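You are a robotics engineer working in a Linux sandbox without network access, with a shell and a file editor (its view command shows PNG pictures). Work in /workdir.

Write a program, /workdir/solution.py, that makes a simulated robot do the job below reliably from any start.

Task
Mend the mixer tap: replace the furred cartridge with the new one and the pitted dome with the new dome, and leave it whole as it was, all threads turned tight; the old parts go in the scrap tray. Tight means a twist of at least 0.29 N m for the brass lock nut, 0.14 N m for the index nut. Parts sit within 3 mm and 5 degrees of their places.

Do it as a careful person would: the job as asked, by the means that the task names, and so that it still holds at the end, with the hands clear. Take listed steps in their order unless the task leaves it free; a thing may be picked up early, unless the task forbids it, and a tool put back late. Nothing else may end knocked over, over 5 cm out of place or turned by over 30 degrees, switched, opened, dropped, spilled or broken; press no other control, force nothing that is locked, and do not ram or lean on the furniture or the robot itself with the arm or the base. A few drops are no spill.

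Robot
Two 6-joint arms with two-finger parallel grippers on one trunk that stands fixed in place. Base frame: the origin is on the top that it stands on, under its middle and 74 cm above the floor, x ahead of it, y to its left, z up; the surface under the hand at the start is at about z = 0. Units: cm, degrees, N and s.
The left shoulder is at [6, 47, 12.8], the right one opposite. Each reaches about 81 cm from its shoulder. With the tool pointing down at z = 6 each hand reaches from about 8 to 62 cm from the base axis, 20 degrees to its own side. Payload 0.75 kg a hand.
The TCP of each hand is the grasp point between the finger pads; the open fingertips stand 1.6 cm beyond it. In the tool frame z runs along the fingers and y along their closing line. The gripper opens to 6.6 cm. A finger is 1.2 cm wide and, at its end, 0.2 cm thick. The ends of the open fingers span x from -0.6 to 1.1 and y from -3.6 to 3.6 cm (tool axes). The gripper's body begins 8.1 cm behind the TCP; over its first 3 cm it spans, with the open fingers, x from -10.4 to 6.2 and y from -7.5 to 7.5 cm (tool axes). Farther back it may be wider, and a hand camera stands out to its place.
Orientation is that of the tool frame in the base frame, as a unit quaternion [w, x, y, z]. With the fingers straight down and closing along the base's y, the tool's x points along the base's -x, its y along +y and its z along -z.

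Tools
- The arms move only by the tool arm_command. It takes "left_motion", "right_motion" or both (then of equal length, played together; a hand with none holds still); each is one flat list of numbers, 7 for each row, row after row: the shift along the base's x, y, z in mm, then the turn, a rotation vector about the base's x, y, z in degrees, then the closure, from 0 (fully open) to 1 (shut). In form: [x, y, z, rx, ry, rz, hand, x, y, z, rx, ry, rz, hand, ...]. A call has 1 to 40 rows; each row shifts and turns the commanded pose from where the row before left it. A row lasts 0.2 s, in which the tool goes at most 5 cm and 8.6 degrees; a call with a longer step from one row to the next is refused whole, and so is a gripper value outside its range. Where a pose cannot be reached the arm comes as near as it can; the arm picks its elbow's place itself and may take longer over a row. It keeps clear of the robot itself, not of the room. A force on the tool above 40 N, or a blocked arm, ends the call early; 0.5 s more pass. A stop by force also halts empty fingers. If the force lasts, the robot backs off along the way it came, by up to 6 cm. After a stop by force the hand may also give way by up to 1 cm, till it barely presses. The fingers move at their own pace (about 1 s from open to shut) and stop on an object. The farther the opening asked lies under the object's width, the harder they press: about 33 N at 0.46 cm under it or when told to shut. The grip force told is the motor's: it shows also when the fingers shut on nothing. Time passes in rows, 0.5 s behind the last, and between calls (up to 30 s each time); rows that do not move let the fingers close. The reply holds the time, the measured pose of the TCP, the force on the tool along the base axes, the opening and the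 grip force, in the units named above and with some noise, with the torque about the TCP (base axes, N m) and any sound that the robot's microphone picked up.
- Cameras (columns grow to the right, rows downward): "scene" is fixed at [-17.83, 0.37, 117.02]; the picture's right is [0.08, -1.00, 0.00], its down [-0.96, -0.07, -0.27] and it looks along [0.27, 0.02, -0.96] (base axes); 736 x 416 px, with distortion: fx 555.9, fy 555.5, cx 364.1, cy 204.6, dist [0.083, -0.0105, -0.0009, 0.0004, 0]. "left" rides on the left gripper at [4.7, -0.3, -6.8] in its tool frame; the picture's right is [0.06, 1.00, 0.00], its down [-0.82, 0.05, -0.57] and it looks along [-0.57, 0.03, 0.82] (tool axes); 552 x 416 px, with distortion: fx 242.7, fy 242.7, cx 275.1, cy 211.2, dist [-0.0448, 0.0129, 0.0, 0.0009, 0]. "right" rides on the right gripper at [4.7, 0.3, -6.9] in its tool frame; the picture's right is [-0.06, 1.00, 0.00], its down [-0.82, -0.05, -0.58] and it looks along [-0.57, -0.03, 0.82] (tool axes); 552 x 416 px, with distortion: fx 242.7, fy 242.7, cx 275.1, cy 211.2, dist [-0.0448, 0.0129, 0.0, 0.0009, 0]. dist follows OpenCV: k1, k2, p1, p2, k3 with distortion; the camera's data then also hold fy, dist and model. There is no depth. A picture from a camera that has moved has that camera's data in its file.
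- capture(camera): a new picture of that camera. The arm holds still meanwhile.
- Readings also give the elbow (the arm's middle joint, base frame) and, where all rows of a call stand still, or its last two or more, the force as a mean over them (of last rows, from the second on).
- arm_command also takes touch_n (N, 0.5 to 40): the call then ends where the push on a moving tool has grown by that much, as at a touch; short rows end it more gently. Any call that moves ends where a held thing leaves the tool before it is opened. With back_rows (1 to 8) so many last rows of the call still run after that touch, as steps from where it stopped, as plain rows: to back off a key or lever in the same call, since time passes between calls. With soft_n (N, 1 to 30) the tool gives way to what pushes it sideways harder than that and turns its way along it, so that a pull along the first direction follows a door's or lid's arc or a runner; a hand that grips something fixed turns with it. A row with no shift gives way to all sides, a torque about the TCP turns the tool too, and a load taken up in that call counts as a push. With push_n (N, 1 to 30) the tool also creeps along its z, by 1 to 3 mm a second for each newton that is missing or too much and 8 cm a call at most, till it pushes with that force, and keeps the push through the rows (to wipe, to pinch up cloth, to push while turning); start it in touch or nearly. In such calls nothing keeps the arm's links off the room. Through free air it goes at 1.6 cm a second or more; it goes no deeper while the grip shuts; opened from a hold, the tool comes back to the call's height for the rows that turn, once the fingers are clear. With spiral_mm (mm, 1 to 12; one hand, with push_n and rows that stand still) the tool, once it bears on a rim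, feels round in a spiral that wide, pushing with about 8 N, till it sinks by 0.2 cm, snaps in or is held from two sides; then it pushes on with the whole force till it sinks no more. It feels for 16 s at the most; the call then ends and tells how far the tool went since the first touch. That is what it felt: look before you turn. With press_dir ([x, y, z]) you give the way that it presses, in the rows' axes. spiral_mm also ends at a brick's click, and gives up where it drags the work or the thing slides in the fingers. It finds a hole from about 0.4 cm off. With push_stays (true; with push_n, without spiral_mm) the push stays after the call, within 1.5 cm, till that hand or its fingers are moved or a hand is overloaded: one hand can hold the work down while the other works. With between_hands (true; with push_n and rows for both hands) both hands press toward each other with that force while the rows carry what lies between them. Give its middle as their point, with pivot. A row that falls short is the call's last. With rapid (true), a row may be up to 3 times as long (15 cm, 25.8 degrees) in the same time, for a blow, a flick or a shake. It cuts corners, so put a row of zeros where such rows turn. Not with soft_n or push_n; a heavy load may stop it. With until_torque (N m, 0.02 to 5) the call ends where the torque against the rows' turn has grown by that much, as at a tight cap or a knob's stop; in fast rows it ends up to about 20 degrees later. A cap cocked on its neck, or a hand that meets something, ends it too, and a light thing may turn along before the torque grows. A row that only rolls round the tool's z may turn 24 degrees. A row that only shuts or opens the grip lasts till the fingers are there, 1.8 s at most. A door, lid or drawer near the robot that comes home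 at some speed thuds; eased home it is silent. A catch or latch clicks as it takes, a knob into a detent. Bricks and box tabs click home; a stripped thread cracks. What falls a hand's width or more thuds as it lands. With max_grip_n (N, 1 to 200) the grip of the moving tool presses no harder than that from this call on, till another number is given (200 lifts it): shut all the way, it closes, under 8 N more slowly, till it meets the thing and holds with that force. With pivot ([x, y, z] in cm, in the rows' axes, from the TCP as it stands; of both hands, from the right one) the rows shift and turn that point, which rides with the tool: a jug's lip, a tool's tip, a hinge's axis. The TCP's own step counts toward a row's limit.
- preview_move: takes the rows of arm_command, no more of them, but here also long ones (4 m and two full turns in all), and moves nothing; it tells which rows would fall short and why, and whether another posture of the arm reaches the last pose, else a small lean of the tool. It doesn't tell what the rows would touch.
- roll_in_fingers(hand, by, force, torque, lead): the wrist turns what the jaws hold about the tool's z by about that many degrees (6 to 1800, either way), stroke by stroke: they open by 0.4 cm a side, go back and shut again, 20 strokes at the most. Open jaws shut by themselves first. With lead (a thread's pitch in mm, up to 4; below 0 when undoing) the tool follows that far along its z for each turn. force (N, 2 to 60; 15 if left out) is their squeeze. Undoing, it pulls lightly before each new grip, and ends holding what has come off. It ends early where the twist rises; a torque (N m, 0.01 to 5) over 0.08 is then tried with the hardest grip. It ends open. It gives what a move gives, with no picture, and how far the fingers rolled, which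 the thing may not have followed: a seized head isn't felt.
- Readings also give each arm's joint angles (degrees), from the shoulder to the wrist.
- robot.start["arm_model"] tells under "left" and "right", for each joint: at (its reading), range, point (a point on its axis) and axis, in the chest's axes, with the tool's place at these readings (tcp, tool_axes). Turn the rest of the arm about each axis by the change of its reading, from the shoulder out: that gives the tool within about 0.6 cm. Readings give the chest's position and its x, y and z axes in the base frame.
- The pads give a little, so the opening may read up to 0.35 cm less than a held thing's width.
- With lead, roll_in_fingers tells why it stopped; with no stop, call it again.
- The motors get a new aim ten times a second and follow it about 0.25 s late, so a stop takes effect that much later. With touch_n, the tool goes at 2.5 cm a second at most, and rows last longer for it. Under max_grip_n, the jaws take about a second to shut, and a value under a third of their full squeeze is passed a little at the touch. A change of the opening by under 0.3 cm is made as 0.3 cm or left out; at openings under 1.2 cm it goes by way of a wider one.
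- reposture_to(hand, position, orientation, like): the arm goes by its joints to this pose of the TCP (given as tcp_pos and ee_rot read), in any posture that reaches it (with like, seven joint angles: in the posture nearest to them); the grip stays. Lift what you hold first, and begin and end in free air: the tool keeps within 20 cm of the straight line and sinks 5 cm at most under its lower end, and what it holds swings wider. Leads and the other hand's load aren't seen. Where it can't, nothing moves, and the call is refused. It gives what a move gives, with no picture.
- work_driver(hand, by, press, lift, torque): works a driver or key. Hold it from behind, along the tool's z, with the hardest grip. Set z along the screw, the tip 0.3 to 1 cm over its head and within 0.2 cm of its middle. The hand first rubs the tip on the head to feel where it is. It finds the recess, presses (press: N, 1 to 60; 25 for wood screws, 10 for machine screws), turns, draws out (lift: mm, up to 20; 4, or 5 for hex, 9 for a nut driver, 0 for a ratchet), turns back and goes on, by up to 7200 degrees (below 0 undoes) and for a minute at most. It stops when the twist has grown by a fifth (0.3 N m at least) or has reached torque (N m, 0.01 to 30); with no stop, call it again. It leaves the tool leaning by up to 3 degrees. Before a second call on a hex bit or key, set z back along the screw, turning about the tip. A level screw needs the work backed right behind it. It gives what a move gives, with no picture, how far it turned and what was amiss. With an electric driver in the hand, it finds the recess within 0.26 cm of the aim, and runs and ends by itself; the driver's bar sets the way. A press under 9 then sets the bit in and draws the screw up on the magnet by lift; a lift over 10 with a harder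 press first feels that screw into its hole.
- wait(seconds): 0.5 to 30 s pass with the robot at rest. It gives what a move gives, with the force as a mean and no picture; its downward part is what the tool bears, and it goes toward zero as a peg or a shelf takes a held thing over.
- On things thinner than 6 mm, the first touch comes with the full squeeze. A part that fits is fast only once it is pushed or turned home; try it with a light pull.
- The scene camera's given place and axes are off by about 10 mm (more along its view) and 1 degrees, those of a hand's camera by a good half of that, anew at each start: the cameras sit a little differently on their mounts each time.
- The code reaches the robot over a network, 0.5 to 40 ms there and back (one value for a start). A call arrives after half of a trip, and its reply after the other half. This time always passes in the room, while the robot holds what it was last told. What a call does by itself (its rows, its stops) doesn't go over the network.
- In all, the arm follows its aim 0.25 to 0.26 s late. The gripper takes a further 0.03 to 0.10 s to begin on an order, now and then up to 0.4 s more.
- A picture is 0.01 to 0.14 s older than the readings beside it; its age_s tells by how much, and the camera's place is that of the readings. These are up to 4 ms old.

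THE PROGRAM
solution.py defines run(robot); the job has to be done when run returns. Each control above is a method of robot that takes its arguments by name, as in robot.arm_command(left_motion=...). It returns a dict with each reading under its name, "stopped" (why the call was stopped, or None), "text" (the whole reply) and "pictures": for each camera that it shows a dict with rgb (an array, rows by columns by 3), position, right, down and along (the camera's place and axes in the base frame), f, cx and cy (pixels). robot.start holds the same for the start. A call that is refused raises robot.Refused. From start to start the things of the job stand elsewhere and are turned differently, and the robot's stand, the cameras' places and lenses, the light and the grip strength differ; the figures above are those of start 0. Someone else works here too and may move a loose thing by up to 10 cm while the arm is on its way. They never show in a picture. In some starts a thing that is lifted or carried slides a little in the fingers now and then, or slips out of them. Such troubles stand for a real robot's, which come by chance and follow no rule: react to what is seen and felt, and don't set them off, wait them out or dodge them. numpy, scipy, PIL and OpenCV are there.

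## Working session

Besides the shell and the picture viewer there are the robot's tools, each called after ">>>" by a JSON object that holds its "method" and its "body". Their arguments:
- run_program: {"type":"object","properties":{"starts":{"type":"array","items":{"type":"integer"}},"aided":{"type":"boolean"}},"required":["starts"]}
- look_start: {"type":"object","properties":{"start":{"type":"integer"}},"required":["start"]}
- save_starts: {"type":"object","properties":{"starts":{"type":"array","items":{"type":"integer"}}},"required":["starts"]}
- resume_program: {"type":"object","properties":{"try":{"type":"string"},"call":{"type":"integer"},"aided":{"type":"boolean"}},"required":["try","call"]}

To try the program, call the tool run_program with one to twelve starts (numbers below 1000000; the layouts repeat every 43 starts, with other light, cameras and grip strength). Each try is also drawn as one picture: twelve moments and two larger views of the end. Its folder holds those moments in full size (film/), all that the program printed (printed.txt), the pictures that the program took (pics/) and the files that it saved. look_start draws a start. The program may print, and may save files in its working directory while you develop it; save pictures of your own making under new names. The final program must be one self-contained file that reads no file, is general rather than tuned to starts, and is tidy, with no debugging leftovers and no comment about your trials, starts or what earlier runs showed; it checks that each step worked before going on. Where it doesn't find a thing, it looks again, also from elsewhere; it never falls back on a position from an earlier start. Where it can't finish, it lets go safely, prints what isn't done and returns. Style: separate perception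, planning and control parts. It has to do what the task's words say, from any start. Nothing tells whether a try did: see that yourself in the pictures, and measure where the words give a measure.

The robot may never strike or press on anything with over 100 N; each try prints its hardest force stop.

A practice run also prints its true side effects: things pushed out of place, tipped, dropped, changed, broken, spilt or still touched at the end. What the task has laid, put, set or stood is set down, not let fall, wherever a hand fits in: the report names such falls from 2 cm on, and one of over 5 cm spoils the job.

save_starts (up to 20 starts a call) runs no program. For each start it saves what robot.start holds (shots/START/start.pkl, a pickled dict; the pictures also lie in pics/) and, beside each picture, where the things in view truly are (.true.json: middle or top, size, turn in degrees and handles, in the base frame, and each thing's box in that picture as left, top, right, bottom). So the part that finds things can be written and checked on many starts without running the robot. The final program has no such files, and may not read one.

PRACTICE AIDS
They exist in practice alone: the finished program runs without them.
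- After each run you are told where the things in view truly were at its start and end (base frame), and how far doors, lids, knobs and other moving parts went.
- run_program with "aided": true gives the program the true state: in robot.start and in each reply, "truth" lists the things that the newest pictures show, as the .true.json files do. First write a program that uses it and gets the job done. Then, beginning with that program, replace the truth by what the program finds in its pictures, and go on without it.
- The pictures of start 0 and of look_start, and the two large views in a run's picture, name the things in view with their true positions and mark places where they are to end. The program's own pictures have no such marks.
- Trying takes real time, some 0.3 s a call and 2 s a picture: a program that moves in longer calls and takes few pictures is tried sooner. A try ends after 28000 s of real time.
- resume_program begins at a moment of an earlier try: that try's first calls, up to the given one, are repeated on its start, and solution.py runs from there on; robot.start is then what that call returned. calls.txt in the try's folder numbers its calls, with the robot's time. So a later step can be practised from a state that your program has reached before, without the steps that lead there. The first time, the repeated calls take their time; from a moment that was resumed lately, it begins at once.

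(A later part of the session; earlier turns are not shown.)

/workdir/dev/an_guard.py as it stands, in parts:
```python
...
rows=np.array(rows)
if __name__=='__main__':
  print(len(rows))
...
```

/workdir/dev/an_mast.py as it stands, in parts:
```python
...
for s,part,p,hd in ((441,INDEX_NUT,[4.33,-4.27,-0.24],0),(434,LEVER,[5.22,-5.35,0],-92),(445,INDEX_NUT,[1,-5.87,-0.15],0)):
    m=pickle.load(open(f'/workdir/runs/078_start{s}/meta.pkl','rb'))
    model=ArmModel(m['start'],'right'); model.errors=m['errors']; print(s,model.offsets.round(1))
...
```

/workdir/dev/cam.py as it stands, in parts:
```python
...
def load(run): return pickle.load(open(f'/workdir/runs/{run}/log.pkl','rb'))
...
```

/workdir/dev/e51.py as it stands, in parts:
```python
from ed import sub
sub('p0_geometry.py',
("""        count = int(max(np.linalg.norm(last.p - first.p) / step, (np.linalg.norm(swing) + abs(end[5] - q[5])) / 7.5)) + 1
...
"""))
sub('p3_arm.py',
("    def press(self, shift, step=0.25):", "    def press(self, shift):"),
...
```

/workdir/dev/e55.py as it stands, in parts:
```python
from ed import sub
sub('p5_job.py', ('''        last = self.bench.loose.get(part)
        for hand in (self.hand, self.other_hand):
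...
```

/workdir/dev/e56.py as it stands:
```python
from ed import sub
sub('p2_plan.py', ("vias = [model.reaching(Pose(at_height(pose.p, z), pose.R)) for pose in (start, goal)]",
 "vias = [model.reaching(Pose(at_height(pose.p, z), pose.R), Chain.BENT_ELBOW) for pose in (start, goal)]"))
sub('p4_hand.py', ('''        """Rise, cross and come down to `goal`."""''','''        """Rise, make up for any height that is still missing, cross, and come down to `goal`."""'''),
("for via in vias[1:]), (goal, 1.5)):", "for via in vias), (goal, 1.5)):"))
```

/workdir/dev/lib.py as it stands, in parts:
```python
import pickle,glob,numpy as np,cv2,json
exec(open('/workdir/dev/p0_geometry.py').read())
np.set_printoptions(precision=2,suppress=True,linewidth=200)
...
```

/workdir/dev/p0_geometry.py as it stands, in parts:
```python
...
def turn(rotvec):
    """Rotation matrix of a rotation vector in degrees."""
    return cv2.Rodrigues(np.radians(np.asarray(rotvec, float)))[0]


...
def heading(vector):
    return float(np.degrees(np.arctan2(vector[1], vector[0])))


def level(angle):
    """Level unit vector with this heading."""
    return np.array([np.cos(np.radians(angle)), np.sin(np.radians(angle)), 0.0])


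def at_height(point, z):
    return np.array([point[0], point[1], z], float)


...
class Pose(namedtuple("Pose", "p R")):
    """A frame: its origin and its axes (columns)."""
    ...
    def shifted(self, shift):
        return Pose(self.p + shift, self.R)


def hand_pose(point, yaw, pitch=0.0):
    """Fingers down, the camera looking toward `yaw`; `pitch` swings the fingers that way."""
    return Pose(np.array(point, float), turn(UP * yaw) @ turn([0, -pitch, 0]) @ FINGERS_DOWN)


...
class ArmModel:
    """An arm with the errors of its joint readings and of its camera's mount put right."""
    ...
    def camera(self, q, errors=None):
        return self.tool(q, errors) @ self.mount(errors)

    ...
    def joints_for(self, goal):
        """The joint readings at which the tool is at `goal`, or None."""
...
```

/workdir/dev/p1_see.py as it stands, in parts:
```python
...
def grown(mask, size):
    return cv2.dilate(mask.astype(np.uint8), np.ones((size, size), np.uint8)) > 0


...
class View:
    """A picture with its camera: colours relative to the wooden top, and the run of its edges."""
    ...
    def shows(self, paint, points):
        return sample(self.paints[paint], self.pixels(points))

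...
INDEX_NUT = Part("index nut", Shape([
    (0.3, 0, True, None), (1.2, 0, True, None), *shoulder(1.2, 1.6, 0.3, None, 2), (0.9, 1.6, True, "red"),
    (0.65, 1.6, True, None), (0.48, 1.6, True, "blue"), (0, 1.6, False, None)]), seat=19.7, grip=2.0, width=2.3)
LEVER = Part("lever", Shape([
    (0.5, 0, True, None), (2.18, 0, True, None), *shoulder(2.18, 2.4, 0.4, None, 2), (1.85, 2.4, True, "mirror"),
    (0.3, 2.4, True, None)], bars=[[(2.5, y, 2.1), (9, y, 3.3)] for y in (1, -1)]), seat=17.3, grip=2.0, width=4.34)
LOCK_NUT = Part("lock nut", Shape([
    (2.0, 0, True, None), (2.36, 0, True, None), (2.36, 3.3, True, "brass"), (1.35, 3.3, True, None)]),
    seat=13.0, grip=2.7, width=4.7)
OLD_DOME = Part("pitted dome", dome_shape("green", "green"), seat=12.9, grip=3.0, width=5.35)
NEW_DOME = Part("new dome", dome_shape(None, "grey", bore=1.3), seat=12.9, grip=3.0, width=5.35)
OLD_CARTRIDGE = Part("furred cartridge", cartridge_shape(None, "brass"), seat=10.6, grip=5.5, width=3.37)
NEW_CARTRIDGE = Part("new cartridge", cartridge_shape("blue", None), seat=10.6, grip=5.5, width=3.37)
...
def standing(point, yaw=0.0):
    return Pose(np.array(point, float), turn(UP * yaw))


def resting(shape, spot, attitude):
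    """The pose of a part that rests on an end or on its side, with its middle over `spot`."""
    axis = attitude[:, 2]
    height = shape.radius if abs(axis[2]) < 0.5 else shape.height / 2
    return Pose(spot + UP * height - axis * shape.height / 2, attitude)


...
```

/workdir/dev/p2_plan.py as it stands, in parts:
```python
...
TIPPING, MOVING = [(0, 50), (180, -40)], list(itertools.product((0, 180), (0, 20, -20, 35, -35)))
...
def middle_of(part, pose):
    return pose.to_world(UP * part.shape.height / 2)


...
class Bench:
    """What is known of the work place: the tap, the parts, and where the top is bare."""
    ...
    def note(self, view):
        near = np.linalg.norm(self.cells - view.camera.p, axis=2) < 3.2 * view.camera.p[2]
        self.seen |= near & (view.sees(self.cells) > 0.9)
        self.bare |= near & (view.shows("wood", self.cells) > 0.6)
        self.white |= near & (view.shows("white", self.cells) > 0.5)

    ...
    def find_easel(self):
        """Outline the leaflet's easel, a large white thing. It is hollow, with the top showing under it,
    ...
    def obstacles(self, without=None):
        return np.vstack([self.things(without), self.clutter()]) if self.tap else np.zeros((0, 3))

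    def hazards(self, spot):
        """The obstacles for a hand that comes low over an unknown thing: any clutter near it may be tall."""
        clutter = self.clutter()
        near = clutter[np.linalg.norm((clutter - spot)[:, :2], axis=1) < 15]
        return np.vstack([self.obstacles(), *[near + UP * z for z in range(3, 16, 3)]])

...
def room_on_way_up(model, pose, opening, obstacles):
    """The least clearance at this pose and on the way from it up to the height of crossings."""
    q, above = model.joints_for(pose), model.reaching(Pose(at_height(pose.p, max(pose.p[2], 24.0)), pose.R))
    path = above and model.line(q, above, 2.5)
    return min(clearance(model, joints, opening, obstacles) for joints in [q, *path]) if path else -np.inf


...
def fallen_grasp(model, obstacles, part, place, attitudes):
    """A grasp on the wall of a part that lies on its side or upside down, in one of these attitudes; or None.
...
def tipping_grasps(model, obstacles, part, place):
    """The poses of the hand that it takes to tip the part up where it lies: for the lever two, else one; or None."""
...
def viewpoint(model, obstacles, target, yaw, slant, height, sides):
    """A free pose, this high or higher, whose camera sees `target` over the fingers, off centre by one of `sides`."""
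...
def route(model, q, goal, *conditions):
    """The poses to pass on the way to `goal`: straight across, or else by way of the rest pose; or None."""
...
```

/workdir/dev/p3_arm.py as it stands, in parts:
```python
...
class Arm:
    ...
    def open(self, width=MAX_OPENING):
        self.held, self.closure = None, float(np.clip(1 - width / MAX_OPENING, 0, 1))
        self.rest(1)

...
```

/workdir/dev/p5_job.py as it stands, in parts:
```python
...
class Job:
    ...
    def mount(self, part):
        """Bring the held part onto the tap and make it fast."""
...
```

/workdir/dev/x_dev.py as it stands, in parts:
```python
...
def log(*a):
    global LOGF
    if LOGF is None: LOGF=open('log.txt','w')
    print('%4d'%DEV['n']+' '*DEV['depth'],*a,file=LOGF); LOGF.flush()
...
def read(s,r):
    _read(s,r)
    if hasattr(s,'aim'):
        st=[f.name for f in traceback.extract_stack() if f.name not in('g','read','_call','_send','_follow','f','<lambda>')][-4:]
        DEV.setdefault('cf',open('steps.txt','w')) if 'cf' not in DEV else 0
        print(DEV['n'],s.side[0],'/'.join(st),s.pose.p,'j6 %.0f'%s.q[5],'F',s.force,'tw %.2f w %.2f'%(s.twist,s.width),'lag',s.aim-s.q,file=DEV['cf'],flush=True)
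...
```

View /tmp/m1.png

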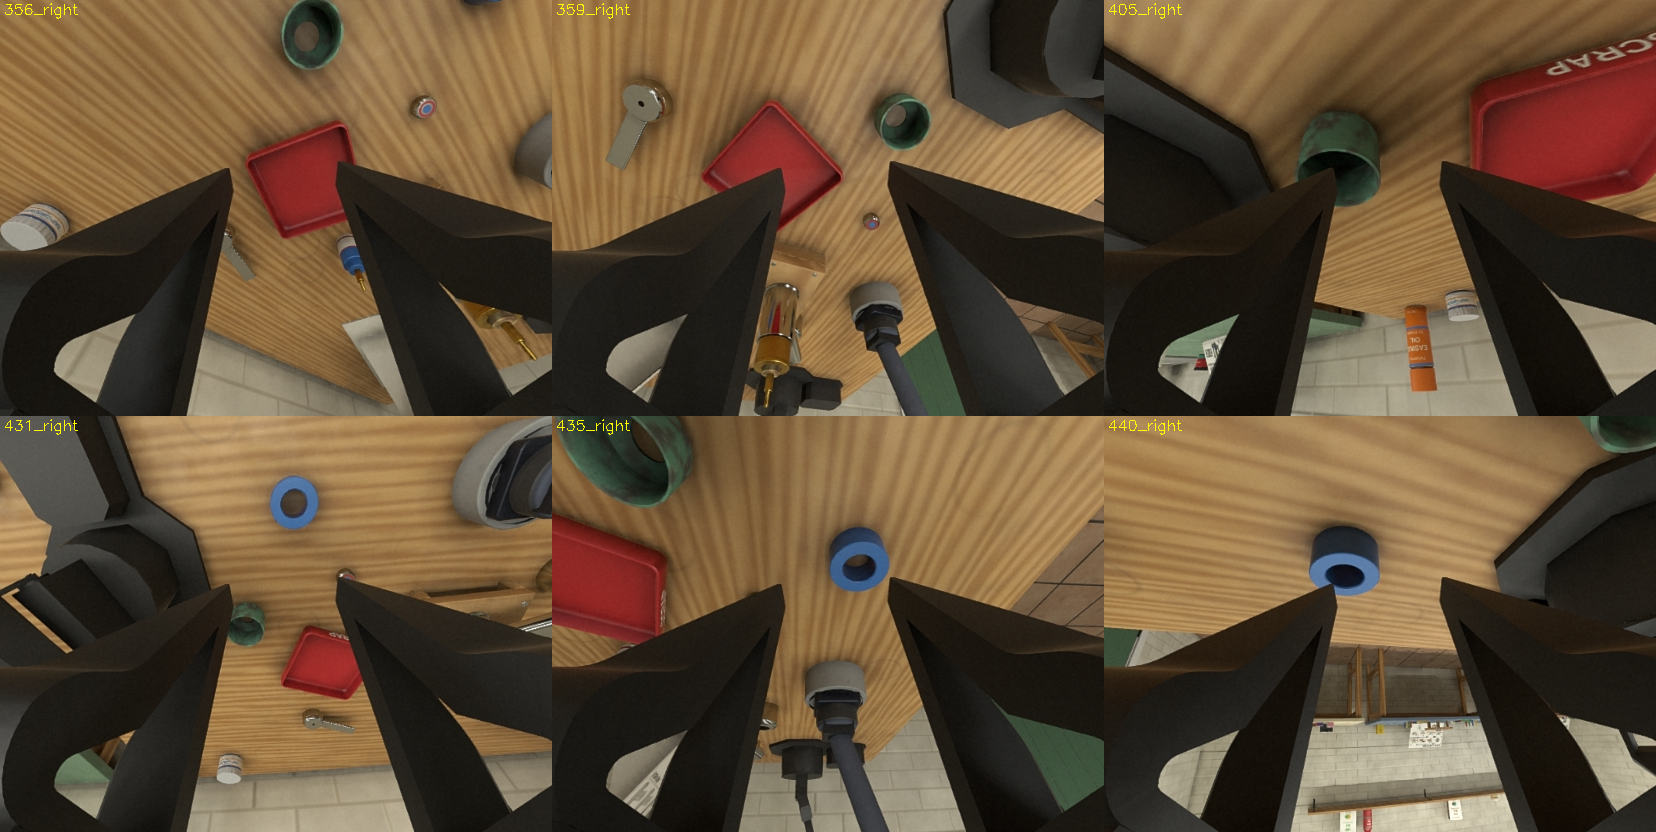

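View /workdir/runs/083_start410/film.png

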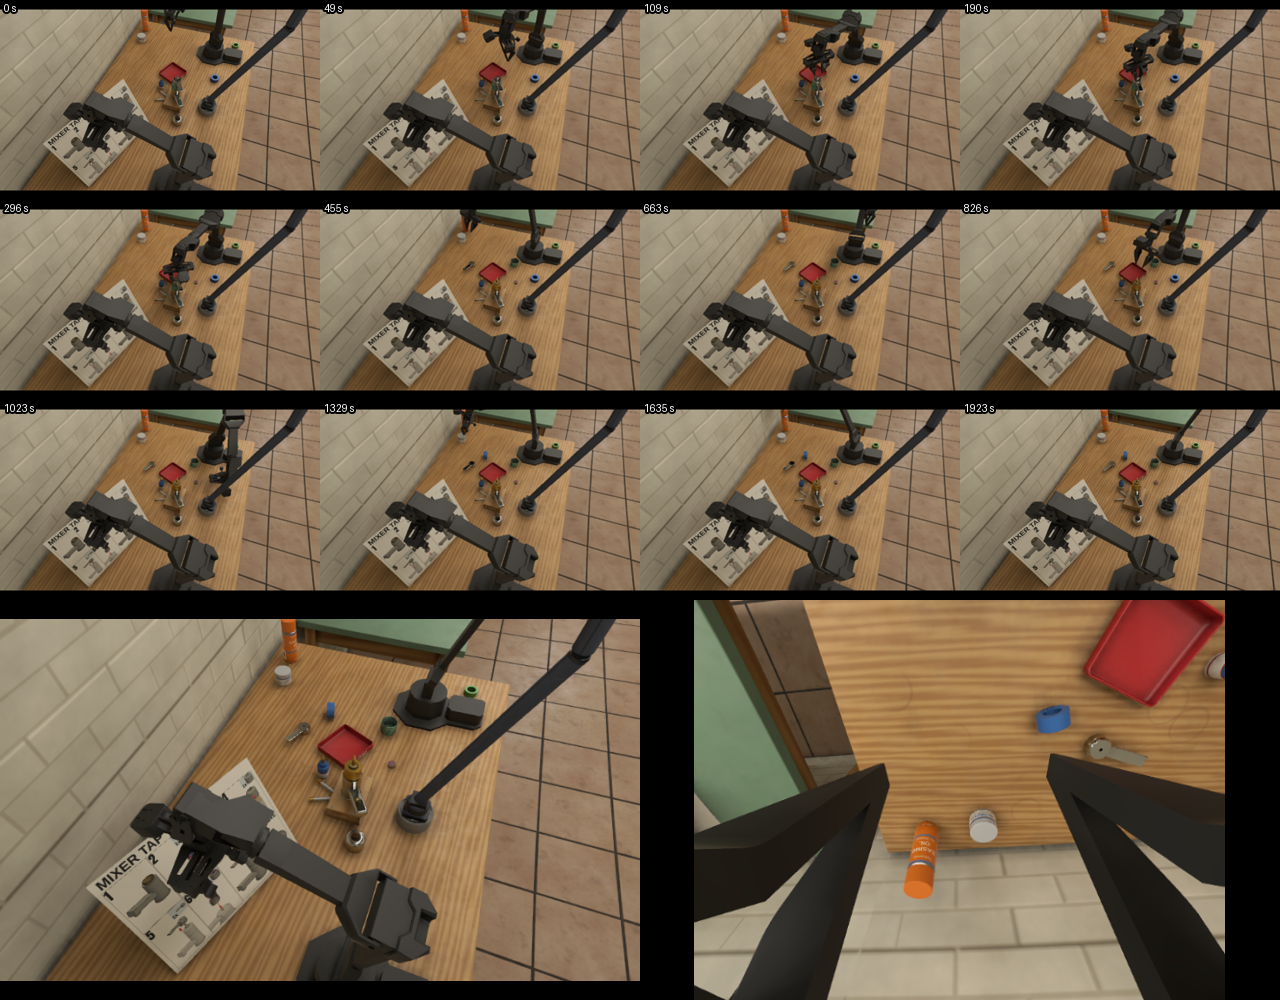

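```bash
cd /workdir && sed -n 54,204p dev/p1_see.py; cat > /tmp/st.py <<'EOF'
import re,glob,ast,numpy as np,collections
D=collections.defaultdict(list)
for f in sorted(glob.glob('/workdir/runs/*/log.txt')):
    run=f.split('/')[-2]
    if int(run[:3])<55: continue
    part=None; txt=open(f).read(); aided='true None' not in txt
    for l in txt.split('\n'):
        m=re.search(r'> seek_fallen ([a-z ]+?) (\[|None)',l)
        if m: part=m.group(1)
        if 'find_fallen' in l and ' all ' in l:
            m=re.search(r's(\d\.\d\d) all (\[.*?\]) mid \[(.*?)\] (\[.*\]) ',l)
            if not m: continue
            s=float(m.group(1)); al=[float(x) for x in ast.literal_eval(m.group(2))]; mid=np.array(m.group(3).split(),float); tr=ast.literal_eval(m.group(4))
            k=int(np.argmin(np.abs(np.array(al)-s)))
            if not tr: lab='?'
            else: lab='T' if np.linalg.norm(mid-tr[0][0])<(5.5 if part=='lever' else 2.2) else 'F'
            D[(part,k,lab)].append((s,run))
for k in sorted(D): print(k,' '.join('%.2f'%s for s,_ in sorted(D[k])))
EOF
python3 /tmp/st.py
```

```text
class View:
    """A picture with its camera: colours relative to the wooden top, and the run of its edges."""

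    def __init__(self, rgb, lens, camera, covered=(), joints=None):
        self.lens, self.camera, self.joints = lens, camera, joints
        self.rgb = cv2.GaussianBlur(np.ascontiguousarray(rgb, np.uint8), (0, 0), 0.7)
        mask = np.full(rgb.shape[:2], 255, np.uint8)
        for polygon in covered:
            cv2.fillPoly(mask, [np.round(polygon).astype(np.int32)], 0)
        self.open = cv2.erode(mask, np.ones((7, 7), np.uint8), borderValue=0)
        tone = np.log(self.rgb + np.float32(8))
        self.paints = self._paints(tone)
        dx, dy = (cv2.Sobel(tone, cv2.CV_32F, *order, scale=1 / 8) for order in ((1, 0), (0, 1)))
        run = np.stack([(dx * dx - dy * dy).mean(2), (2 * dx * dy).mean(2), (dx * dx + dy * dy).mean(2)], -1)
        run = cv2.GaussianBlur(run, (0, 0), 0.7)
        self.grain = run[..., :2] / (run[..., 2:] + 0.05 ** 2) * (self.open[..., None] > 0)

    def _paints(self, tone):
        blue, green = tone[..., 2] - tone[..., 0], tone[..., 1] - tone[..., 0]
        wood = (blue > -1.1) & (blue < -0.45) & (np.abs(green - 0.38 * blue) < 0.1) & (self.open > 0)
        wood_blue, wood_green = (np.median(blue[wood]), np.median(green[wood])) if wood.sum() > 500 else (-0.73, -0.28)
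        self.blueness = cool = blue - wood_blue
        tint = green - wood_green - 0.42 * cool
        paints = {
            "wood": ramp(np.abs(cool), 0.33, 0.23) * ramp(np.abs(tint), 0.10, 0.05),
            "grey": ramp(cool, 0.18, 0.33) * ramp(cool, 1.05, 0.85) * ramp(np.abs(tint), 0.16, 0.10),
            "blue": ramp(cool, 0.8, 1.05) * ramp(tint, -0.25, -0.12),
            "red": ramp(tint, -0.12, -0.25),
            "green": ramp(tint, 0.04, 0.11) * ramp(cool, 0.12, 0.3) * ramp(cool, 1.1, 0.9),
            "brass": ramp(tint, 0.05, 0.12) * ramp(cool, 0.2, 0.0),
        }
        light = tone.mean(2)
        light -= np.median(light[wood] if wood.any() else light)
        paints["white"] = paints["grey"] * ramp(light, -0.2, 0.0)
        paints["mirror"] = np.maximum(paints["grey"], ramp(light, -0.9, -1.2))  # of the ceiling or of the hand
        return {name: (paint * self.open).astype(np.uint8) for name, paint in paints.items()}

    def pixels(self, points):
        local = self.camera.to_local(points)
        return np.where(local[..., 2:] > 1.0, self.lens.project(local), -1e4)

    def shows(self, paint, points):
        return sample(self.paints[paint], self.pixels(points))

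    def sees(self, points):
        return sample(self.open, self.pixels(points))

    def edges_near(self, pixels, normals, reach):
        """The strongest edge across each normal: its place, and whether there is one."""
        steps = np.arange(-reach - 0.75, reach + 0.76, 0.25)
        colours = sample(self.rgb, pixels[:, None] + normals[:, None] * steps[:, None])
        contrast = np.linalg.norm(colours[:, 6:] - colours[:, :-6], axis=2)
        contrast = cv2.GaussianBlur(contrast, (5, 1), 0)
        best = contrast.argmax(1)
        peaked = (best > 0) & (best < contrast.shape[1] - 1)
        found = peaked & (contrast.max(1) > 0.035) & (sample(self.open, pixels) > 0.9)
        return pixels + normals * steps[3:-3][best][:, None], found


class Shape:
    """A turned part standing on z = 0. A row of its profile, from the foot to the top's middle,
    is (radius, height, whether a rim shows there, the paint up to the next row). `bars` are
    further straight edges; `bore` is the radius of a hole that tells it from things of like outline."""

    SPACING = 0.2

    def __init__(self, profile, bars=(), bore=0.0):
        corners = np.array([row[:2] for row in profile], float)
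        self.radii, self.heights = corners.T
        self.radius, self.height = self.radii.max(), self.heights.max()
        self.face = self.heights[self.radii > 0.5 * self.radius].max()
        self.bars, self.bore = np.array(bars, float), bore
        self.size = max(self.height, 2 * self.radius)
        self.angle_step = min(45.0 / self.size, 10.0)  # fine enough for a search
        steps = np.diff(corners, axis=0)
        normals = np.vstack([[0, -1], unit(steps[:, ::-1] * [1, -1]), [0, 1]])
        self.rings = [(self._ring(r, z, self.SPACING), rim, normals[k:k + 2])
                      for k, (r, z, rim, _) in enumerate(profile) if r > 0]
        self.walls = np.array([(*point, -step[0] / step[1]) for corner, step in zip(corners, steps) if step[1] > 0.3
                               for point in self._along(corner, step, self.SPACING)])
        painted = {}
        for corner, step, normal, (_, _, _, paint) in zip(corners, steps, normals[1:], profile):
            for r, z in self._along(corner, step, 0.3 * self.radius) if paint else ():
                ring = self._ring(r, z, 0.3 * self.radius)
                painted.setdefault(paint, []).append(np.c_[ring, unit(ring * [1, 1, 0]) * normal[0] + UP * normal[1]])
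        self.patches = {paint: np.hsplit(np.vstack(rings), 2) for paint, rings in painted.items()}

    @staticmethod
    def _along(first, step, spacing):
        count = int(np.linalg.norm(step) / spacing) + 1
        return first + step * (np.arange(count)[:, None] + 0.5) / count

    @staticmethod
    def _ring(radius, z, spacing):
        count = max(8, int(2 * np.pi * radius / spacing))
        angles = 2 * np.pi * (np.arange(count) + 0.5) / count
        return np.c_[radius * np.cos(angles), radius * np.sin(angles), np.full(count, z)]

    def in_sight(self, points, eye):
        """Which of these points of the part it doesn't hide itself."""
        way = points[:, None] + unit(eye - points)[:, None] * np.geomspace(0.1, 8, 14)[:, None]
        outer = np.interp(way[..., 2], self.heights + np.arange(len(self.heights)) * 1e-6, self.radii, 0, 0)
        return ~(np.linalg.norm(way[..., :2], axis=2) < outer - 0.03).any(1)

    def painted(self, eye):
        """For each paint that faces `eye`, the points that show it."""
        painted = {}
        for paint, (points, normals) in self.patches.items():
            shown = self.in_sight(points, eye) & ((unit(eye - points) * normals).sum(1) > 0.4)
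            if shown.mean() > 0.2:
                painted[paint] = points[shown]
        return painted

    def outline(self, eye):
        """Points of the edges that show from `eye`, and the edges' directions there."""
        points, runs = [], []
        for ring, rim, normals in self.rings:
            sight = eye - ring
            facing = np.c_[(sight[:, :2] * unit(ring[:, :2])).sum(1), sight[:, 2]] @ normals.T > 0
            points.append(ring[rim | (facing[:, 0] != facing[:, 1])])
            runs.append(np.cross(UP, points[-1]))
        r, z, slope = self.walls.T
        cosine = (r + slope * (z - eye[2])) / max(np.linalg.norm(eye[:2]), 1e-3)
        grazed = np.abs(cosine) < 1
        for side in (1, -1):
            angle = np.arctan2(eye[1], eye[0]) + side * np.arccos(cosine[grazed])
            outward = np.c_[np.cos(angle), np.sin(angle)]
            points.append(np.c_[outward * r[grazed, None], z[grazed]])
            runs.append(np.cross(np.c_[outward, slope[grazed]], points[-1] - eye))
        for first, last in self.bars:
            points.append(self._along(first, last - first, self.SPACING))
            runs.append(np.tile(last - first, (len(points[-1]), 1)))
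        points, runs = np.vstack(points), unit(np.vstack(runs))
        shown = self.in_sight(points, eye)
        return points[shown], runs[shown]


def shoulder(radius, height, rounding, paint, steps=3):
    """Profile rows of a rounded edge, from the wall to just short of the top face."""
    return [(radius - rounding * (1 - np.cos(a)), height - rounding * (1 - np.sin(a)), False, paint)
            for a in np.arange(steps) * np.pi / 2 / steps]


def dome_shape(wall, top, bore=0.0):
    return Shape([(2.55, 0, True, None), (2.78, 0, True, wall), *shoulder(2.78, 4.4, 1.2, top, 5),
                  (1.58, 4.4, False, top), (1.3, 4.4, True, None)], bore=bore)


def cartridge_shape(head, stem):
    return Shape([(1.75, 0, True, None), (1.75, 2.85, bool(head), head), (1.75, 5.05, False, head),
                  (1.6, 5.2, False, head), (1.2, 5.2, False, head), (1.2, 6.3, False, head), (1.1, 6.4, False, head),
('furred cartridge', 0, '?') 0.00 0.00 0.06 0.07 0.09 0.10
('furred cartridge', 0, 'F') 0.00 0.00 0.00 0.00 0.00 0.00 0.00 0.00 0.00 0.00 0.07 0.07 0.08 0.08 0.08 0.09 0.42 0.43 0.43 0.56 0.56 0.56 0.57 0.57 0.57 0.57 0.57 0.58 0.61 0.61 0.62 0.65 0.65 0.65 0.66 0.66 0.66
('furred cartridge', 0, 'T') 0.44 0.48 0.49 0.50 0.50 0.51 0.51 0.52 0.52 0.54
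('furred cartridge', 1, '?') 0.08 0.13 0.18
('furred cartridge', 1, 'F') 0.02 0.02 0.03 0.04 0.06 0.06 0.08 0.10 0.10 0.18 0.19 0.19 0.19 0.19 0.20 0.22
('furred cartridge', 1, 'T') 0.13 0.36 0.39 0.39 0.40 0.41 0.41 0.41 0.42 0.42 0.42 0.42 0.42 0.43 0.44 0.46 0.47 0.49
('furred cartridge', 2, 'F') 0.09 0.10 0.11 0.11 0.12 0.13 0.14 0.14 0.15 0.15 0.16 0.16 0.17 0.17 0.18 0.19 0.19 0.19 0.20 0.20 0.20 0.21
('index nut', 0, 'F') 0.20
('index nut', 0, 'T') 0.28 0.28 0.28 0.32 0.34 0.34 0.34 0.35 0.35 0.36 0.38 0.39 0.44 0.52 0.53 0.60 0.60 0.64 0.65 0.68 0.68 0.70 0.70 0.71 0.71 0.71
('index nut', 1, 'F') 0.07 0.13 0.13 0.18 0.19 0.20 0.20 0.20 0.20 0.20 0.22 0.22 0.27 0.29 0.29 0.33 0.33
('index nut', 1, 'T') 0.10 0.11 0.46 0.50 0.51
('index nut', 2, 'T') 0.31 0.37 0.39 0.39 0.39 0.40 0.40 0.41 0.41 0.41 0.43 0.43 0.53
('lever', 0, 'F') 0.28 0.33
('lever', 0, 'T') 0.27 0.28 0.30 0.43 0.45 0.45 0.46 0.47 0.47 0.48 0.48 0.49 0.49 0.49 0.49 0.49 0.50 0.50 0.51 0.52 0.52 0.53 0.53 0.53 0.54 0.54 0.54 0.54 0.55 0.55 0.56 0.56 0.57 0.57 0.57 0.57 0.57 0.57 0.58 0.58 0.58 0.58 0.58 0.58 0.58 0.58 0.58 0.58 0.58 0.58 0.58 0.58 0.59 0.59 0.59 0.59 0.59 0.60 0.60 0.61 0.61 0.61 0.61 0.62 0.62 0.62 0.63 0.64 0.64 0.70 0.71 0.71 0.71 0.72 0.72 0.73 0.73 0.73 0.73 0.74 0.74 0.74
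('lever', 1, 'F') 0.15 0.17 0.18 0.18 0.19 0.20 0.21 0.21 0.21 0.21 0.22 0.23 0.24 0.24 0.25 0.26 0.27 0.27 0.27 0.27 0.27 0.28 0.29 0.30 0.35
('lever', 1, 'T') 0.22 0.22 0.25 0.29 0.49 0.55 0.56 0.56 0.57 0.57 0.58 0.58 0.58 0.58 0.59 0.59 0.59 0.59 0.60 0.60 0.61 0.61 0.62 0.65
('lever', 2, 'F') 0.16 0.17 0.17 0.18 0.19 0.19 0.19 0.19 0.20 0.20 0.20 0.21 0.21 0.21 0.22 0.22 0.22 0.23 0.23 0.24 0.24 0.26 0.30 0.31 0.46
('lever', 2, 'T') 0.11 0.22 0.27 0.28 0.35
('lever', 3, 'F') 0.17 0.18 0.18 0.19 0.20 0.20 0.21 0.21 0.21 0.23 0.25 0.28 0.30 0.33 0.39 0.46
('lever', 3, 'T') 0.24 0.26 0.38
('lock nut', 0, 'T') 0.67 0.69 0.69 0.70 0.70 0.71 0.71 0.71 0.74 0.75 0.75 0.76 0.77
('lock nut', 1, '?') 0.10
('lock nut', 1, 'F') 0.17 0.18
('lock nut', 1, 'T') 0.47 0.47 0.47 0.48 0.55 0.56 0.58 0.59 0.60 0.62 0.62 0.64 0.64 0.65 0.65 0.66 0.67 0.67 0.68 0.71 0.72 0.74
('lock nut', 2, '?') 0.41 0.67 0.73
('lock nut', 2, 'F') 0.32 0.33 0.34 0.34 0.34 0.36
('new cartridge', 0, 'T') 0.58 0.62
('new dome', 1, 'F') 0.12 0.12 0.13 0.16 0.16 0.18 0.18 0.19 0.19 0.20 0.20 0.20 0.21 0.21 0.21 0.22 0.22
('new dome', 1, 'T') 0.42
('new dome', 2, 'T') 0.48
('pitted dome', 0, 'T') 0.64 0.65 0.66 0.66 0.68 0.68 0.69
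('pitted dome', 1, '?') 0.17 0.19
('pitted dome', 1, 'F') 0.07 0.07 0.09 0.09 0.09 0.09 0.09 0.09 0.10 0.10 0.10 0.10 0.10 0.10 0.10 0.11 0.11 0.11 0.13 0.15 0.15 0.18
('pitted dome', 1, 'T') 0.55 0.58 0.58 0.58 0.58 0.59 0.59 0.60 0.61 0.61 0.62 0.62 0.62 0.63 0.63 0.68 0.70 0.70 0.70 0.71 0.76 0.77 0.78 0.80
('pitted dome', 2, '?') 0.11 0.13 0.13 0.17 0.22 0.24 0.24 0.25 0.25 0.25 0.25 0.25 0.25 0.25 0.25 0.25 0.26 0.27 0.27 0.61 0.69 0.70 0.73
('pitted dome', 2, 'F') 0.06 0.06 0.06 0.08 0.08 0.08 0.09 0.09 0.09 0.10 0.11 0.11 0.12 0.12 0.13 0.14 0.15 0.15 0.15 0.15 0.16 0.16 0.17 0.17 0.17 0.18 0.18 0.19 0.19 0.19 0.19 0.24 0.24 0.26 0.26 0.29 0.32
('pitted dome', 2, 'T') 0.63 0.65 0.66 0.69 0.69
```

```bash
cd /workdir && cat > /tmp/was.py <<'EOF'
import sys,pickle,glob,os,re
from multiprocessing import Pool
exec(''.join(open('/workdir/dev/'+f).read() for f in ['p0_geometry.py','p1_see.py','p2_plan.py']))
np.set_printoptions(precision=1,suppress=True)
P={p.name:p for p in [INDEX_NUT,LEVER,LOCK_NUT,OLD_DOME,NEW_DOME,OLD_CARTRIDGE,NEW_CARTRIDGE]}
def one(run):
    try: M=pickle.load(open(run+'/meta.pkl','rb'))
    except Exception: return []
    pics=sorted([f for f in os.listdir(run+'/pics') if f.endswith('png') and not f.startswith('000_')],key=lambda f:int(f.split('_')[0]))
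    b=Bench(); masks=[]; out=[]; model=ArmModel(M['start'],'right'); model.errors=M['errors']; done=set()
    for m in M['meta']:
        if m['kind']=='view' and m['q'] is not None:
            cam=Pose(*m['cam']) if m['side']=='left' else model.camera(m['q'])
            if cam.p[2]<=20 or m['side']=='left' or m['pic']>len(pics): continue
            rgb=cv2.imread(run+'/pics/'+pics[m['pic']-1])[...,::-1]
            v=View(rgb,model.lens,cam,m['covered'])
            near=np.linalg.norm(b.cells-cam.p,axis=2)<3.2*cam.p[2]
            masks.append(near&(v.shows('wood',b.cells)>0.6))
        if m['kind']=='fallen' and m['pics'][0] not in done:
            done.add(m['pics'][0]); part=P[m['shape']]; pose=Pose(*m['res'][0][0]); mid=middle_of(part,pose)
            if m['res'][0][1]<0.18: continue
            disc=np.linalg.norm(b.cells-at_height(mid,0),axis=2)<part.shape.radius
            i=np.unravel_index(np.argmin(np.linalg.norm(b.cells-at_height(mid,0),axis=2)),disc.shape)
            out.append('%s %-16s s%.2f mid %s floor %.1f share %.2f roomy %d n %d'%(run[-12:],part.name,m['res'][0][1],mid,m['spot'][2],max(k[disc].mean() for k in masks),sum((~grown(~k,3))[i] for k in masks),len(masks)))
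    return out
if __name__=='__main__':
    with Pool(6) as p:
        for o in p.map(one,sorted(glob.glob('runs/08[23]_*'))):
            last=None
            for l in o:
                key=l[:30]+re.sub(r'\.\d','',l.split('mid')[1].split('floor')[0])
                if key!=last: print(l)
                last=key
EOF
time python3 /tmp/was.py > /tmp/was.txt; wc -l /tmp/was.txt; grep "floor 0.0" /tmp/was.txt | grep -v "share 1.00" | cut -c1-120; grep "floor 0.0" /tmp/was.txt | grep "share 1.00" | grep -c . ;  grep "floor 0.0" /tmp/was.txt | grep "share 1.00" | grep "roomy 0"
```

```text
225 /tmp/was.txt
082_start403 pitted dome      s0.19 mid [ 28.  -13.9   2.1] floor 0.0 share 0.96 roomy 1 n 48
082_start403 pitted dome      s0.18 mid [ 28.1 -13.9   2.1] floor 0.0 share 0.95 roomy 1 n 125
082_start403 pitted dome      s0.19 mid [ 28.  -13.9   2.2] floor 0.0 share 0.96 roomy 2 n 268
082_start405 pitted dome      s0.29 mid [ 15.8 -16.8   2.2] floor 0.0 share 0.91 roomy 2 n 45
082_start406 pitted dome      s0.26 mid [  5.6 -24.    2.2] floor 0.0 share 0.20 roomy 0 n 33
082_start406 pitted dome      s0.24 mid [  5.3 -23.7   2. ] floor 0.0 share 0.16 roomy 0 n 34
082_start406 index nut        s0.33 mid [  5.8 -22.1   1.6] floor 0.0 share 0.40 roomy 0 n 147
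082_start406 index nut        s0.33 mid [  5.7 -22.1   1.7] floor 0.0 share 0.40 roomy 0 n 163
082_start407 index nut        s0.20 mid [ 19.9 -19.    1.2] floor 0.0 share 0.40 roomy 0 n 24
082_start407 index nut        s0.20 mid [ 19.6 -18.8   1.4] floor 0.0 share 0.25 roomy 0 n 49
082_start409 furred cartridge s0.66 mid [32.5 -8.4  5. ] floor 0.0 share 0.50 roomy 0 n 104
082_start413 new dome         s0.20 mid [33.6 16.2  2.9] floor 0.0 share 0.32 roomy 0 n 68
082_start413 new dome         s0.21 mid [29.4 18.4  2.9] floor 0.0 share 0.27 roomy 0 n 68
082_start413 new dome         s0.19 mid [32.6 16.9  2.6] floor 0.0 share 0.32 roomy 0 n 78
082_start413 new dome         s0.20 mid [33.4 15.1  2.9] floor 0.0 share 0.56 roomy 0 n 78
082_start413 new dome         s0.20 mid [29.5 18.3  2.9] floor 0.0 share 0.28 roomy 0 n 78
082_start413 new dome         s0.19 mid [32.6 16.9  2.7] floor 0.0 share 0.32 roomy 0 n 88
082_start413 new dome         s0.21 mid [29.9 18.1  3. ] floor 0.0 share 0.36 roomy 0 n 88
082_start413 new dome         s0.21 mid [29.9 18.   3. ] floor 0.0 share 0.39 roomy 0 n 118
083_start400 lever            s0.24 mid [36.2 19.4  2.1] floor 0.0 share 0.86 roomy 1 n 135
083_start401 lever            s0.21 mid [39.3  8.2  2.4] floor 0.0 share 0.50 roomy 0 n 29
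083_start401 lever            s0.23 mid [40.2  7.8  2.4] floor 0.0 share 0.33 roomy 0 n 31
083_start401 lever            s0.18 mid [52.8  7.1  2. ] floor 0.0 share 0.33 roomy 0 n 43
083_start401 lock nut         s0.41 mid [  5.4 -24.2   1.7] floor 0.0 share 0.12 roomy 0 n 74
083_start406 pitted dome      s0.24 mid [  5.7 -24.1   2. ] floor 0.0 share 0.17 roomy 0 n 34
083_start406 pitted dome      s0.32 mid [  5.3 -23.8   2.2] floor 0.0 share 0.17 roomy 0 n 35
083_start406 pitted dome      s0.26 mid [  5.3 -23.7   1.9] floor 0.0 share 0.19 roomy 0 n 36
083_start406 furred cartridge s0.43 mid [  9.7 -11.1   4.9] floor 0.0 share 0.70 roomy 0 n 53
083_start406 furred cartridge s0.42 mid [  9.7 -11.    4.9] floor 0.0 share 0.80 roomy 0 n 101
083_start406 furred cartridge s0.61 mid [  9.7 -11.    5. ] floor 0.0 share 0.80 roomy 0 n 102
083_start406 lever            s0.22 mid [37.6 19.9  1.7] floor 0.0 share 0.67 roomy 0 n 146
083_start406 lever            s0.35 mid [  6.  -23.3   1. ] floor 0.0 share 0.25 roomy 0 n 151
083_start406 lever            s0.27 mid [  4.6 -23.7   1. ] floor 0.0 share 0.29 roomy 0 n 155
083_start406 lever            s0.27 mid [  6.  -23.6   1.1] floor 0.0 share 0.25 roomy 0 n 159
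083_start406 lever            s0.27 mid [  5.9 -23.3   1. ] floor 0.0 share 0.27 roomy 0 n 163
083_start406 lever            s0.28 mid [  5.7 -23.4   1.1] floor 0.0 share 0.29 roomy 0 n 167
083_start406 lever            s0.25 mid [  4.8 -24.3   1.1] floor 0.0 share 0.27 roomy 0 n 167
083_start406 lever            s0.31 mid [-5.4  2.3  2.2] floor 0.0 share 0.47 roomy 0 n 170
083_start406 lever            s0.29 mid [  5.6 -23.2   1.2] floor 0.0 share 0.29 roomy 0 n 186
083_start406 lever            s0.26 mid [  5.8 -23.4   1. ] floor 0.0 share 0.29 roomy 0 n 189
083_start406 lever            s0.30 mid [  5.7 -23.3   1.1] floor 0.0 share 0.27 roomy 0 n 218
083_start408 lever            s0.22 mid [ 32.3 -36.7   2.2] floor 0.0 share 0.79 roomy 0 n 60
083_start408 lever            s0.28 mid [ 65.5 -51.1   2.1] floor 0.0 share 0.14 roomy 0 n 63
083_start408 lever            s0.22 mid [ 30.3 -35.8   2.2] floor 0.0 share 0.29 roomy 0 n 83
083_start408 lever            s0.24 mid [ 30.2 -35.6   2. ] floor 0.0 share 0.29 roomy 0 n 86
083_start408 lever            s0.26 mid [ 31.2 -36.4   2. ] floor 0.0 share 0.50 roomy 0 n 92
083_start408 lever            s0.22 mid [ 63.5 -51.8   2.3] floor 0.0 share 0.36 roomy 0 n 95
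083_start408 lever            s0.46 mid [ 13.9 -42.3   2.1] floor 0.0 share 0.25 roomy 0 n 113
083_start408 lever            s0.29 mid [ 29.7 -34.6   1.2] floor 0.0 share 0.00 roomy 0 n 113
083_start408 lever            s0.33 mid [  4.8 -28.1   1.4] floor 0.0 share 0.12 roomy 0 n 113
083_start408 lever            s0.39 mid [ 18.1 -37.8   2.2] floor 0.0 share 0.47 roomy 0 n 113
083_start410 pitted dome      s0.22 mid [ 59.5 -43.4   2. ] floor 0.0 share 0.32 roomy 0 n 37
083_start410 pitted dome      s0.27 mid [  0.3 -23.6   2.2] floor 0.0 share 0.12 roomy 0 n 45
083_start410 pitted dome      s0.24 mid [  0.1 -23.6   2.4] floor 0.0 share 0.20 roomy 0 n 73
083_start410 pitted dome      s0.24 mid [ 60.6 -43.8   2.1] floor 0.0 share 0.20 roomy 0 n 80
083_start410 pitted dome      s0.25 mid [ 60.4 -43.    2.3] floor 0.0 share 0.50 roomy 0 n 85
083_start410 pitted dome      s0.25 mid [ 60.5 -43.9   2.2] floor 0.0 share 0.27 roomy 0 n 88
083_start410 pitted dome      s0.27 mid [ 60.5 -44.    2.4] floor 0.0 share 0.27 roomy 0 n 93
083_start410 pitted dome      s0.25 mid [ 60.4 -43.    2.2] floor 0.0 share 0.50 roomy 0 n 96
083_start410 pitted dome      s0.25 mid [ 60.5 -43.8   2.2] floor 0.0 share 0.27 roomy 0 n 101
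083_start410 pitted dome      s0.25 mid [ 60.4 -43.    2.3] floor 0.0 share 0.52 roomy 0 n 104
083_start410 pitted dome      s0.25 mid [ 60.5 -43.8   2.2] floor 0.0 share 0.28 roomy 0 n 109
083_start410 pitted dome      s0.25 mid [ 60.3 -43.    2.1] floor 0.0 share 0.50 roomy 0 n 117
083_start410 pitted dome      s0.25 mid [ 60.5 -43.9   2.3] floor 0.0 share 0.27 roomy 0 n 120
083_start412 lever            s0.23 mid [ 68.2 -49.5   1.1] floor 0.0 share 0.50 roomy 0 n 27
083_start412 lever            s0.24 mid [ 68.1 -50.7   1.2] floor 0.0 share 0.27 roomy 0 n 33
083_start412 lever            s0.21 mid [ 70.6 -62.5   1.4] floor 0.0 share 0.25 roomy 0 n 34
083_start412 lever            s0.19 mid [ 68.9 -51.    1.2] floor 0.0 share 0.33 roomy 0 n 34
123
real	1m14.152s
user	2m5.163s
sys	0m11.324s
```

```bash
cd /workdir && cat > dev/replay.py <<'EOF'
import sys,pickle,glob,os,re
exec(''.join(open('/workdir/dev/'+f).read() for f in ['p0_geometry.py','p1_see.py','p2_plan.py','p3_arm.py','p4_hand.py','p5_job.py']))
np.set_printoptions(precision=2,suppress=True,linewidth=200)
P={p.name:p for p in [INDEX_NUT,LEVER,LOCK_NUT,OLD_DOME,NEW_DOME,OLD_CARTRIDGE,NEW_CARTRIDGE]}
class R: pass
def load(run,upto=40):
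    run='/workdir/runs/'+run; M=pickle.load(open(run+'/meta.pkl','rb')); r=R(); r.start=M['start']; job=Job(r); b=job.bench; h=job.right; model=h.model; model.errors=M['errors']
    pics=sorted([f for f in os.listdir(run+'/pics') if f.endswith('png') and not f.startswith('000_')],key=lambda f:int(f.split('_')[0]))
    V={m['pic']:m for m in M['meta'] if m['kind']=='view'}
    def view(n):
        m=V[n]; return View(cv2.imread(run+'/pics/'+pics[n-1])[...,::-1],(job.left if m['side']=='left' else h).model.lens,Pose(*m['cam']) if m['side']=='left' else model.camera(m['q']),m['covered'],m['q'])
    l=next(l for l in open(run+'/log.txt') if ' TAP ' in l); num=lambda s:np.array(s.replace(',',' ').split(),float)
    m=re.search(r'TAP \[(.*?)\]/(\S+).*lever (\S+) tray \[(.*?)\]/(\S+)',l)
    b.tap=standing(num(m[1]),float(m[2])); b.lever_heading=float(m[3]); b.tray=standing(num(m[4]),float(m[5]))
    for name,p in re.findall(r"\('([a-z ]+)', array\(\[(.*?)\]",l): b.loose[P[name]]=standing(num(p))
    for n in V:
        if n<=upto and V[n]['q'] is not None and Pose(*V[n]['cam']).p[2]>20: b.note(view(n))
        if n==20: b.find_easel()
    return job,view
EOF
cat > /tmp/t1.py <<'EOF'
exec(open('/workdir/dev/replay.py').read())
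job,view=load('083_start410'); b=job.bench; h=job.right; m=h.model; b.mounted=b.mounted[:2]
print(m.chain.limits)
t=np.array([15.9,-31.5,0]); obs=b.hazards(t); out=heading(t-h.chain.shoulder)
for turned in (-100,-60,-30,0,30,60,100):
    yaw=out+turned; res=[]
    for extra in (0,5,10,15):
      for pitch in (20,10,0,35):
        pose=hand_pose(at_height(t,10.4+extra),yaw,pitch); camera=(pose@m.mount()).p
        ahead=(camera[2]-t[2])*np.tan(np.radians(pitch+13))-(pose.p-camera)@level(yaw); pose=pose.shifted(-level(yaw)*ahead); q=m.joints_for(pose)
        res.append('-' if q is None else 'c' if np.linalg.norm((pose.p-m.chain.shoulder)[:2])<14 else 'q0' if abs(q[0])>105 else '%.1f'%room_on_way_up(m,pose,6.6,obs))
    p=viewpoint(m,obs,t,yaw,20,10.4,[0.0])
    print(turned,res,p and (p.p,route(m,m.joints_for(hand_pose((24,-28,24),100)),p,24,6.6,b.obstacles()) is not None))
place=resting(OLD_DOME.shape,t,turn([180,0,0]))
print(tipping_grasps(m,b.obstacles(),OLD_DOME,place),fallen_grasp(m,b.obstacles(),OLD_DOME,place,MOVING))
EOF
python3 /tmp/t1.py
```

```text
[[-175.  175.]
 [-104.   70.]
 [   2.  178.]
 [-175.  175.]
 [-105.  126.]
 [-175.  175.]]
-100 ['-0.3', '-0.3', '-0.3', '-0.8', '-0.3', '-0.3', '-0.3', '-0.9', '-0.3', '-0.3', '-0.3', 'q0', '-0.4', '-0.3', '-0.3', '-'] None
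-60 ['-0.9', '-0.4', '-0.3', 'q0', '-0.3', '-0.3', '-0.3', 'q0', 'q0', '-0.3', '-0.3', 'q0', 'q0', '-0.3', '-0.3', 'q0'] None
-30 ['-1.1', '-0.3', '-0.3', 'c', 'c', '-0.3', '-0.3', 'c', 'c', 'c', '-0.3', 'c', 'c', 'c', '-0.3', '-'] None
0 ['-1.0', '-0.6', '-0.3', 'c', 'c', '-0.3', '-0.3', 'c', 'c', 'c', '-0.3', 'c', 'c', 'c', '-0.3', '-'] None
30 ['-1.3', '-0.4', '-0.3', 'c', 'c', '-0.3', '-0.3', 'c', 'c', 'c', '-0.3', 'c', 'c', 'c', '-0.3', 'c'] None
60 ['-1.0', '-0.4', '-0.3', '-1.6', '-0.5', '-0.3', '-0.3', '-0.4', '-0.3', '-0.3', '-0.3', '-0.4', '-0.3', '-0.3', '-0.3', '-0.4'] None
100 ['-0.3', '-0.3', '-0.3', '-0.8', '-0.3', '-0.3', '-0.3', '-1.0', '-0.3', '-0.3', '-0.3', '-1.1', '-0.4', '-0.3', '-0.3', '-'] None
[Pose(p=array([ 16.49, -30.91,   3.01]), R=array([[-0.54, -0.71, -0.45],
       [-0.54,  0.71, -0.45],
       [ 0.64,  0.  , -0.77]]))] Pose(p=array([ 16.03, -31.28,   3.4 ]), R=array([[-0.5 , -0.87,  0.  ],
       [-0.87,  0.5 ,  0.  ],
       [ 0.  ,  0.  , -1.  ]]))
```

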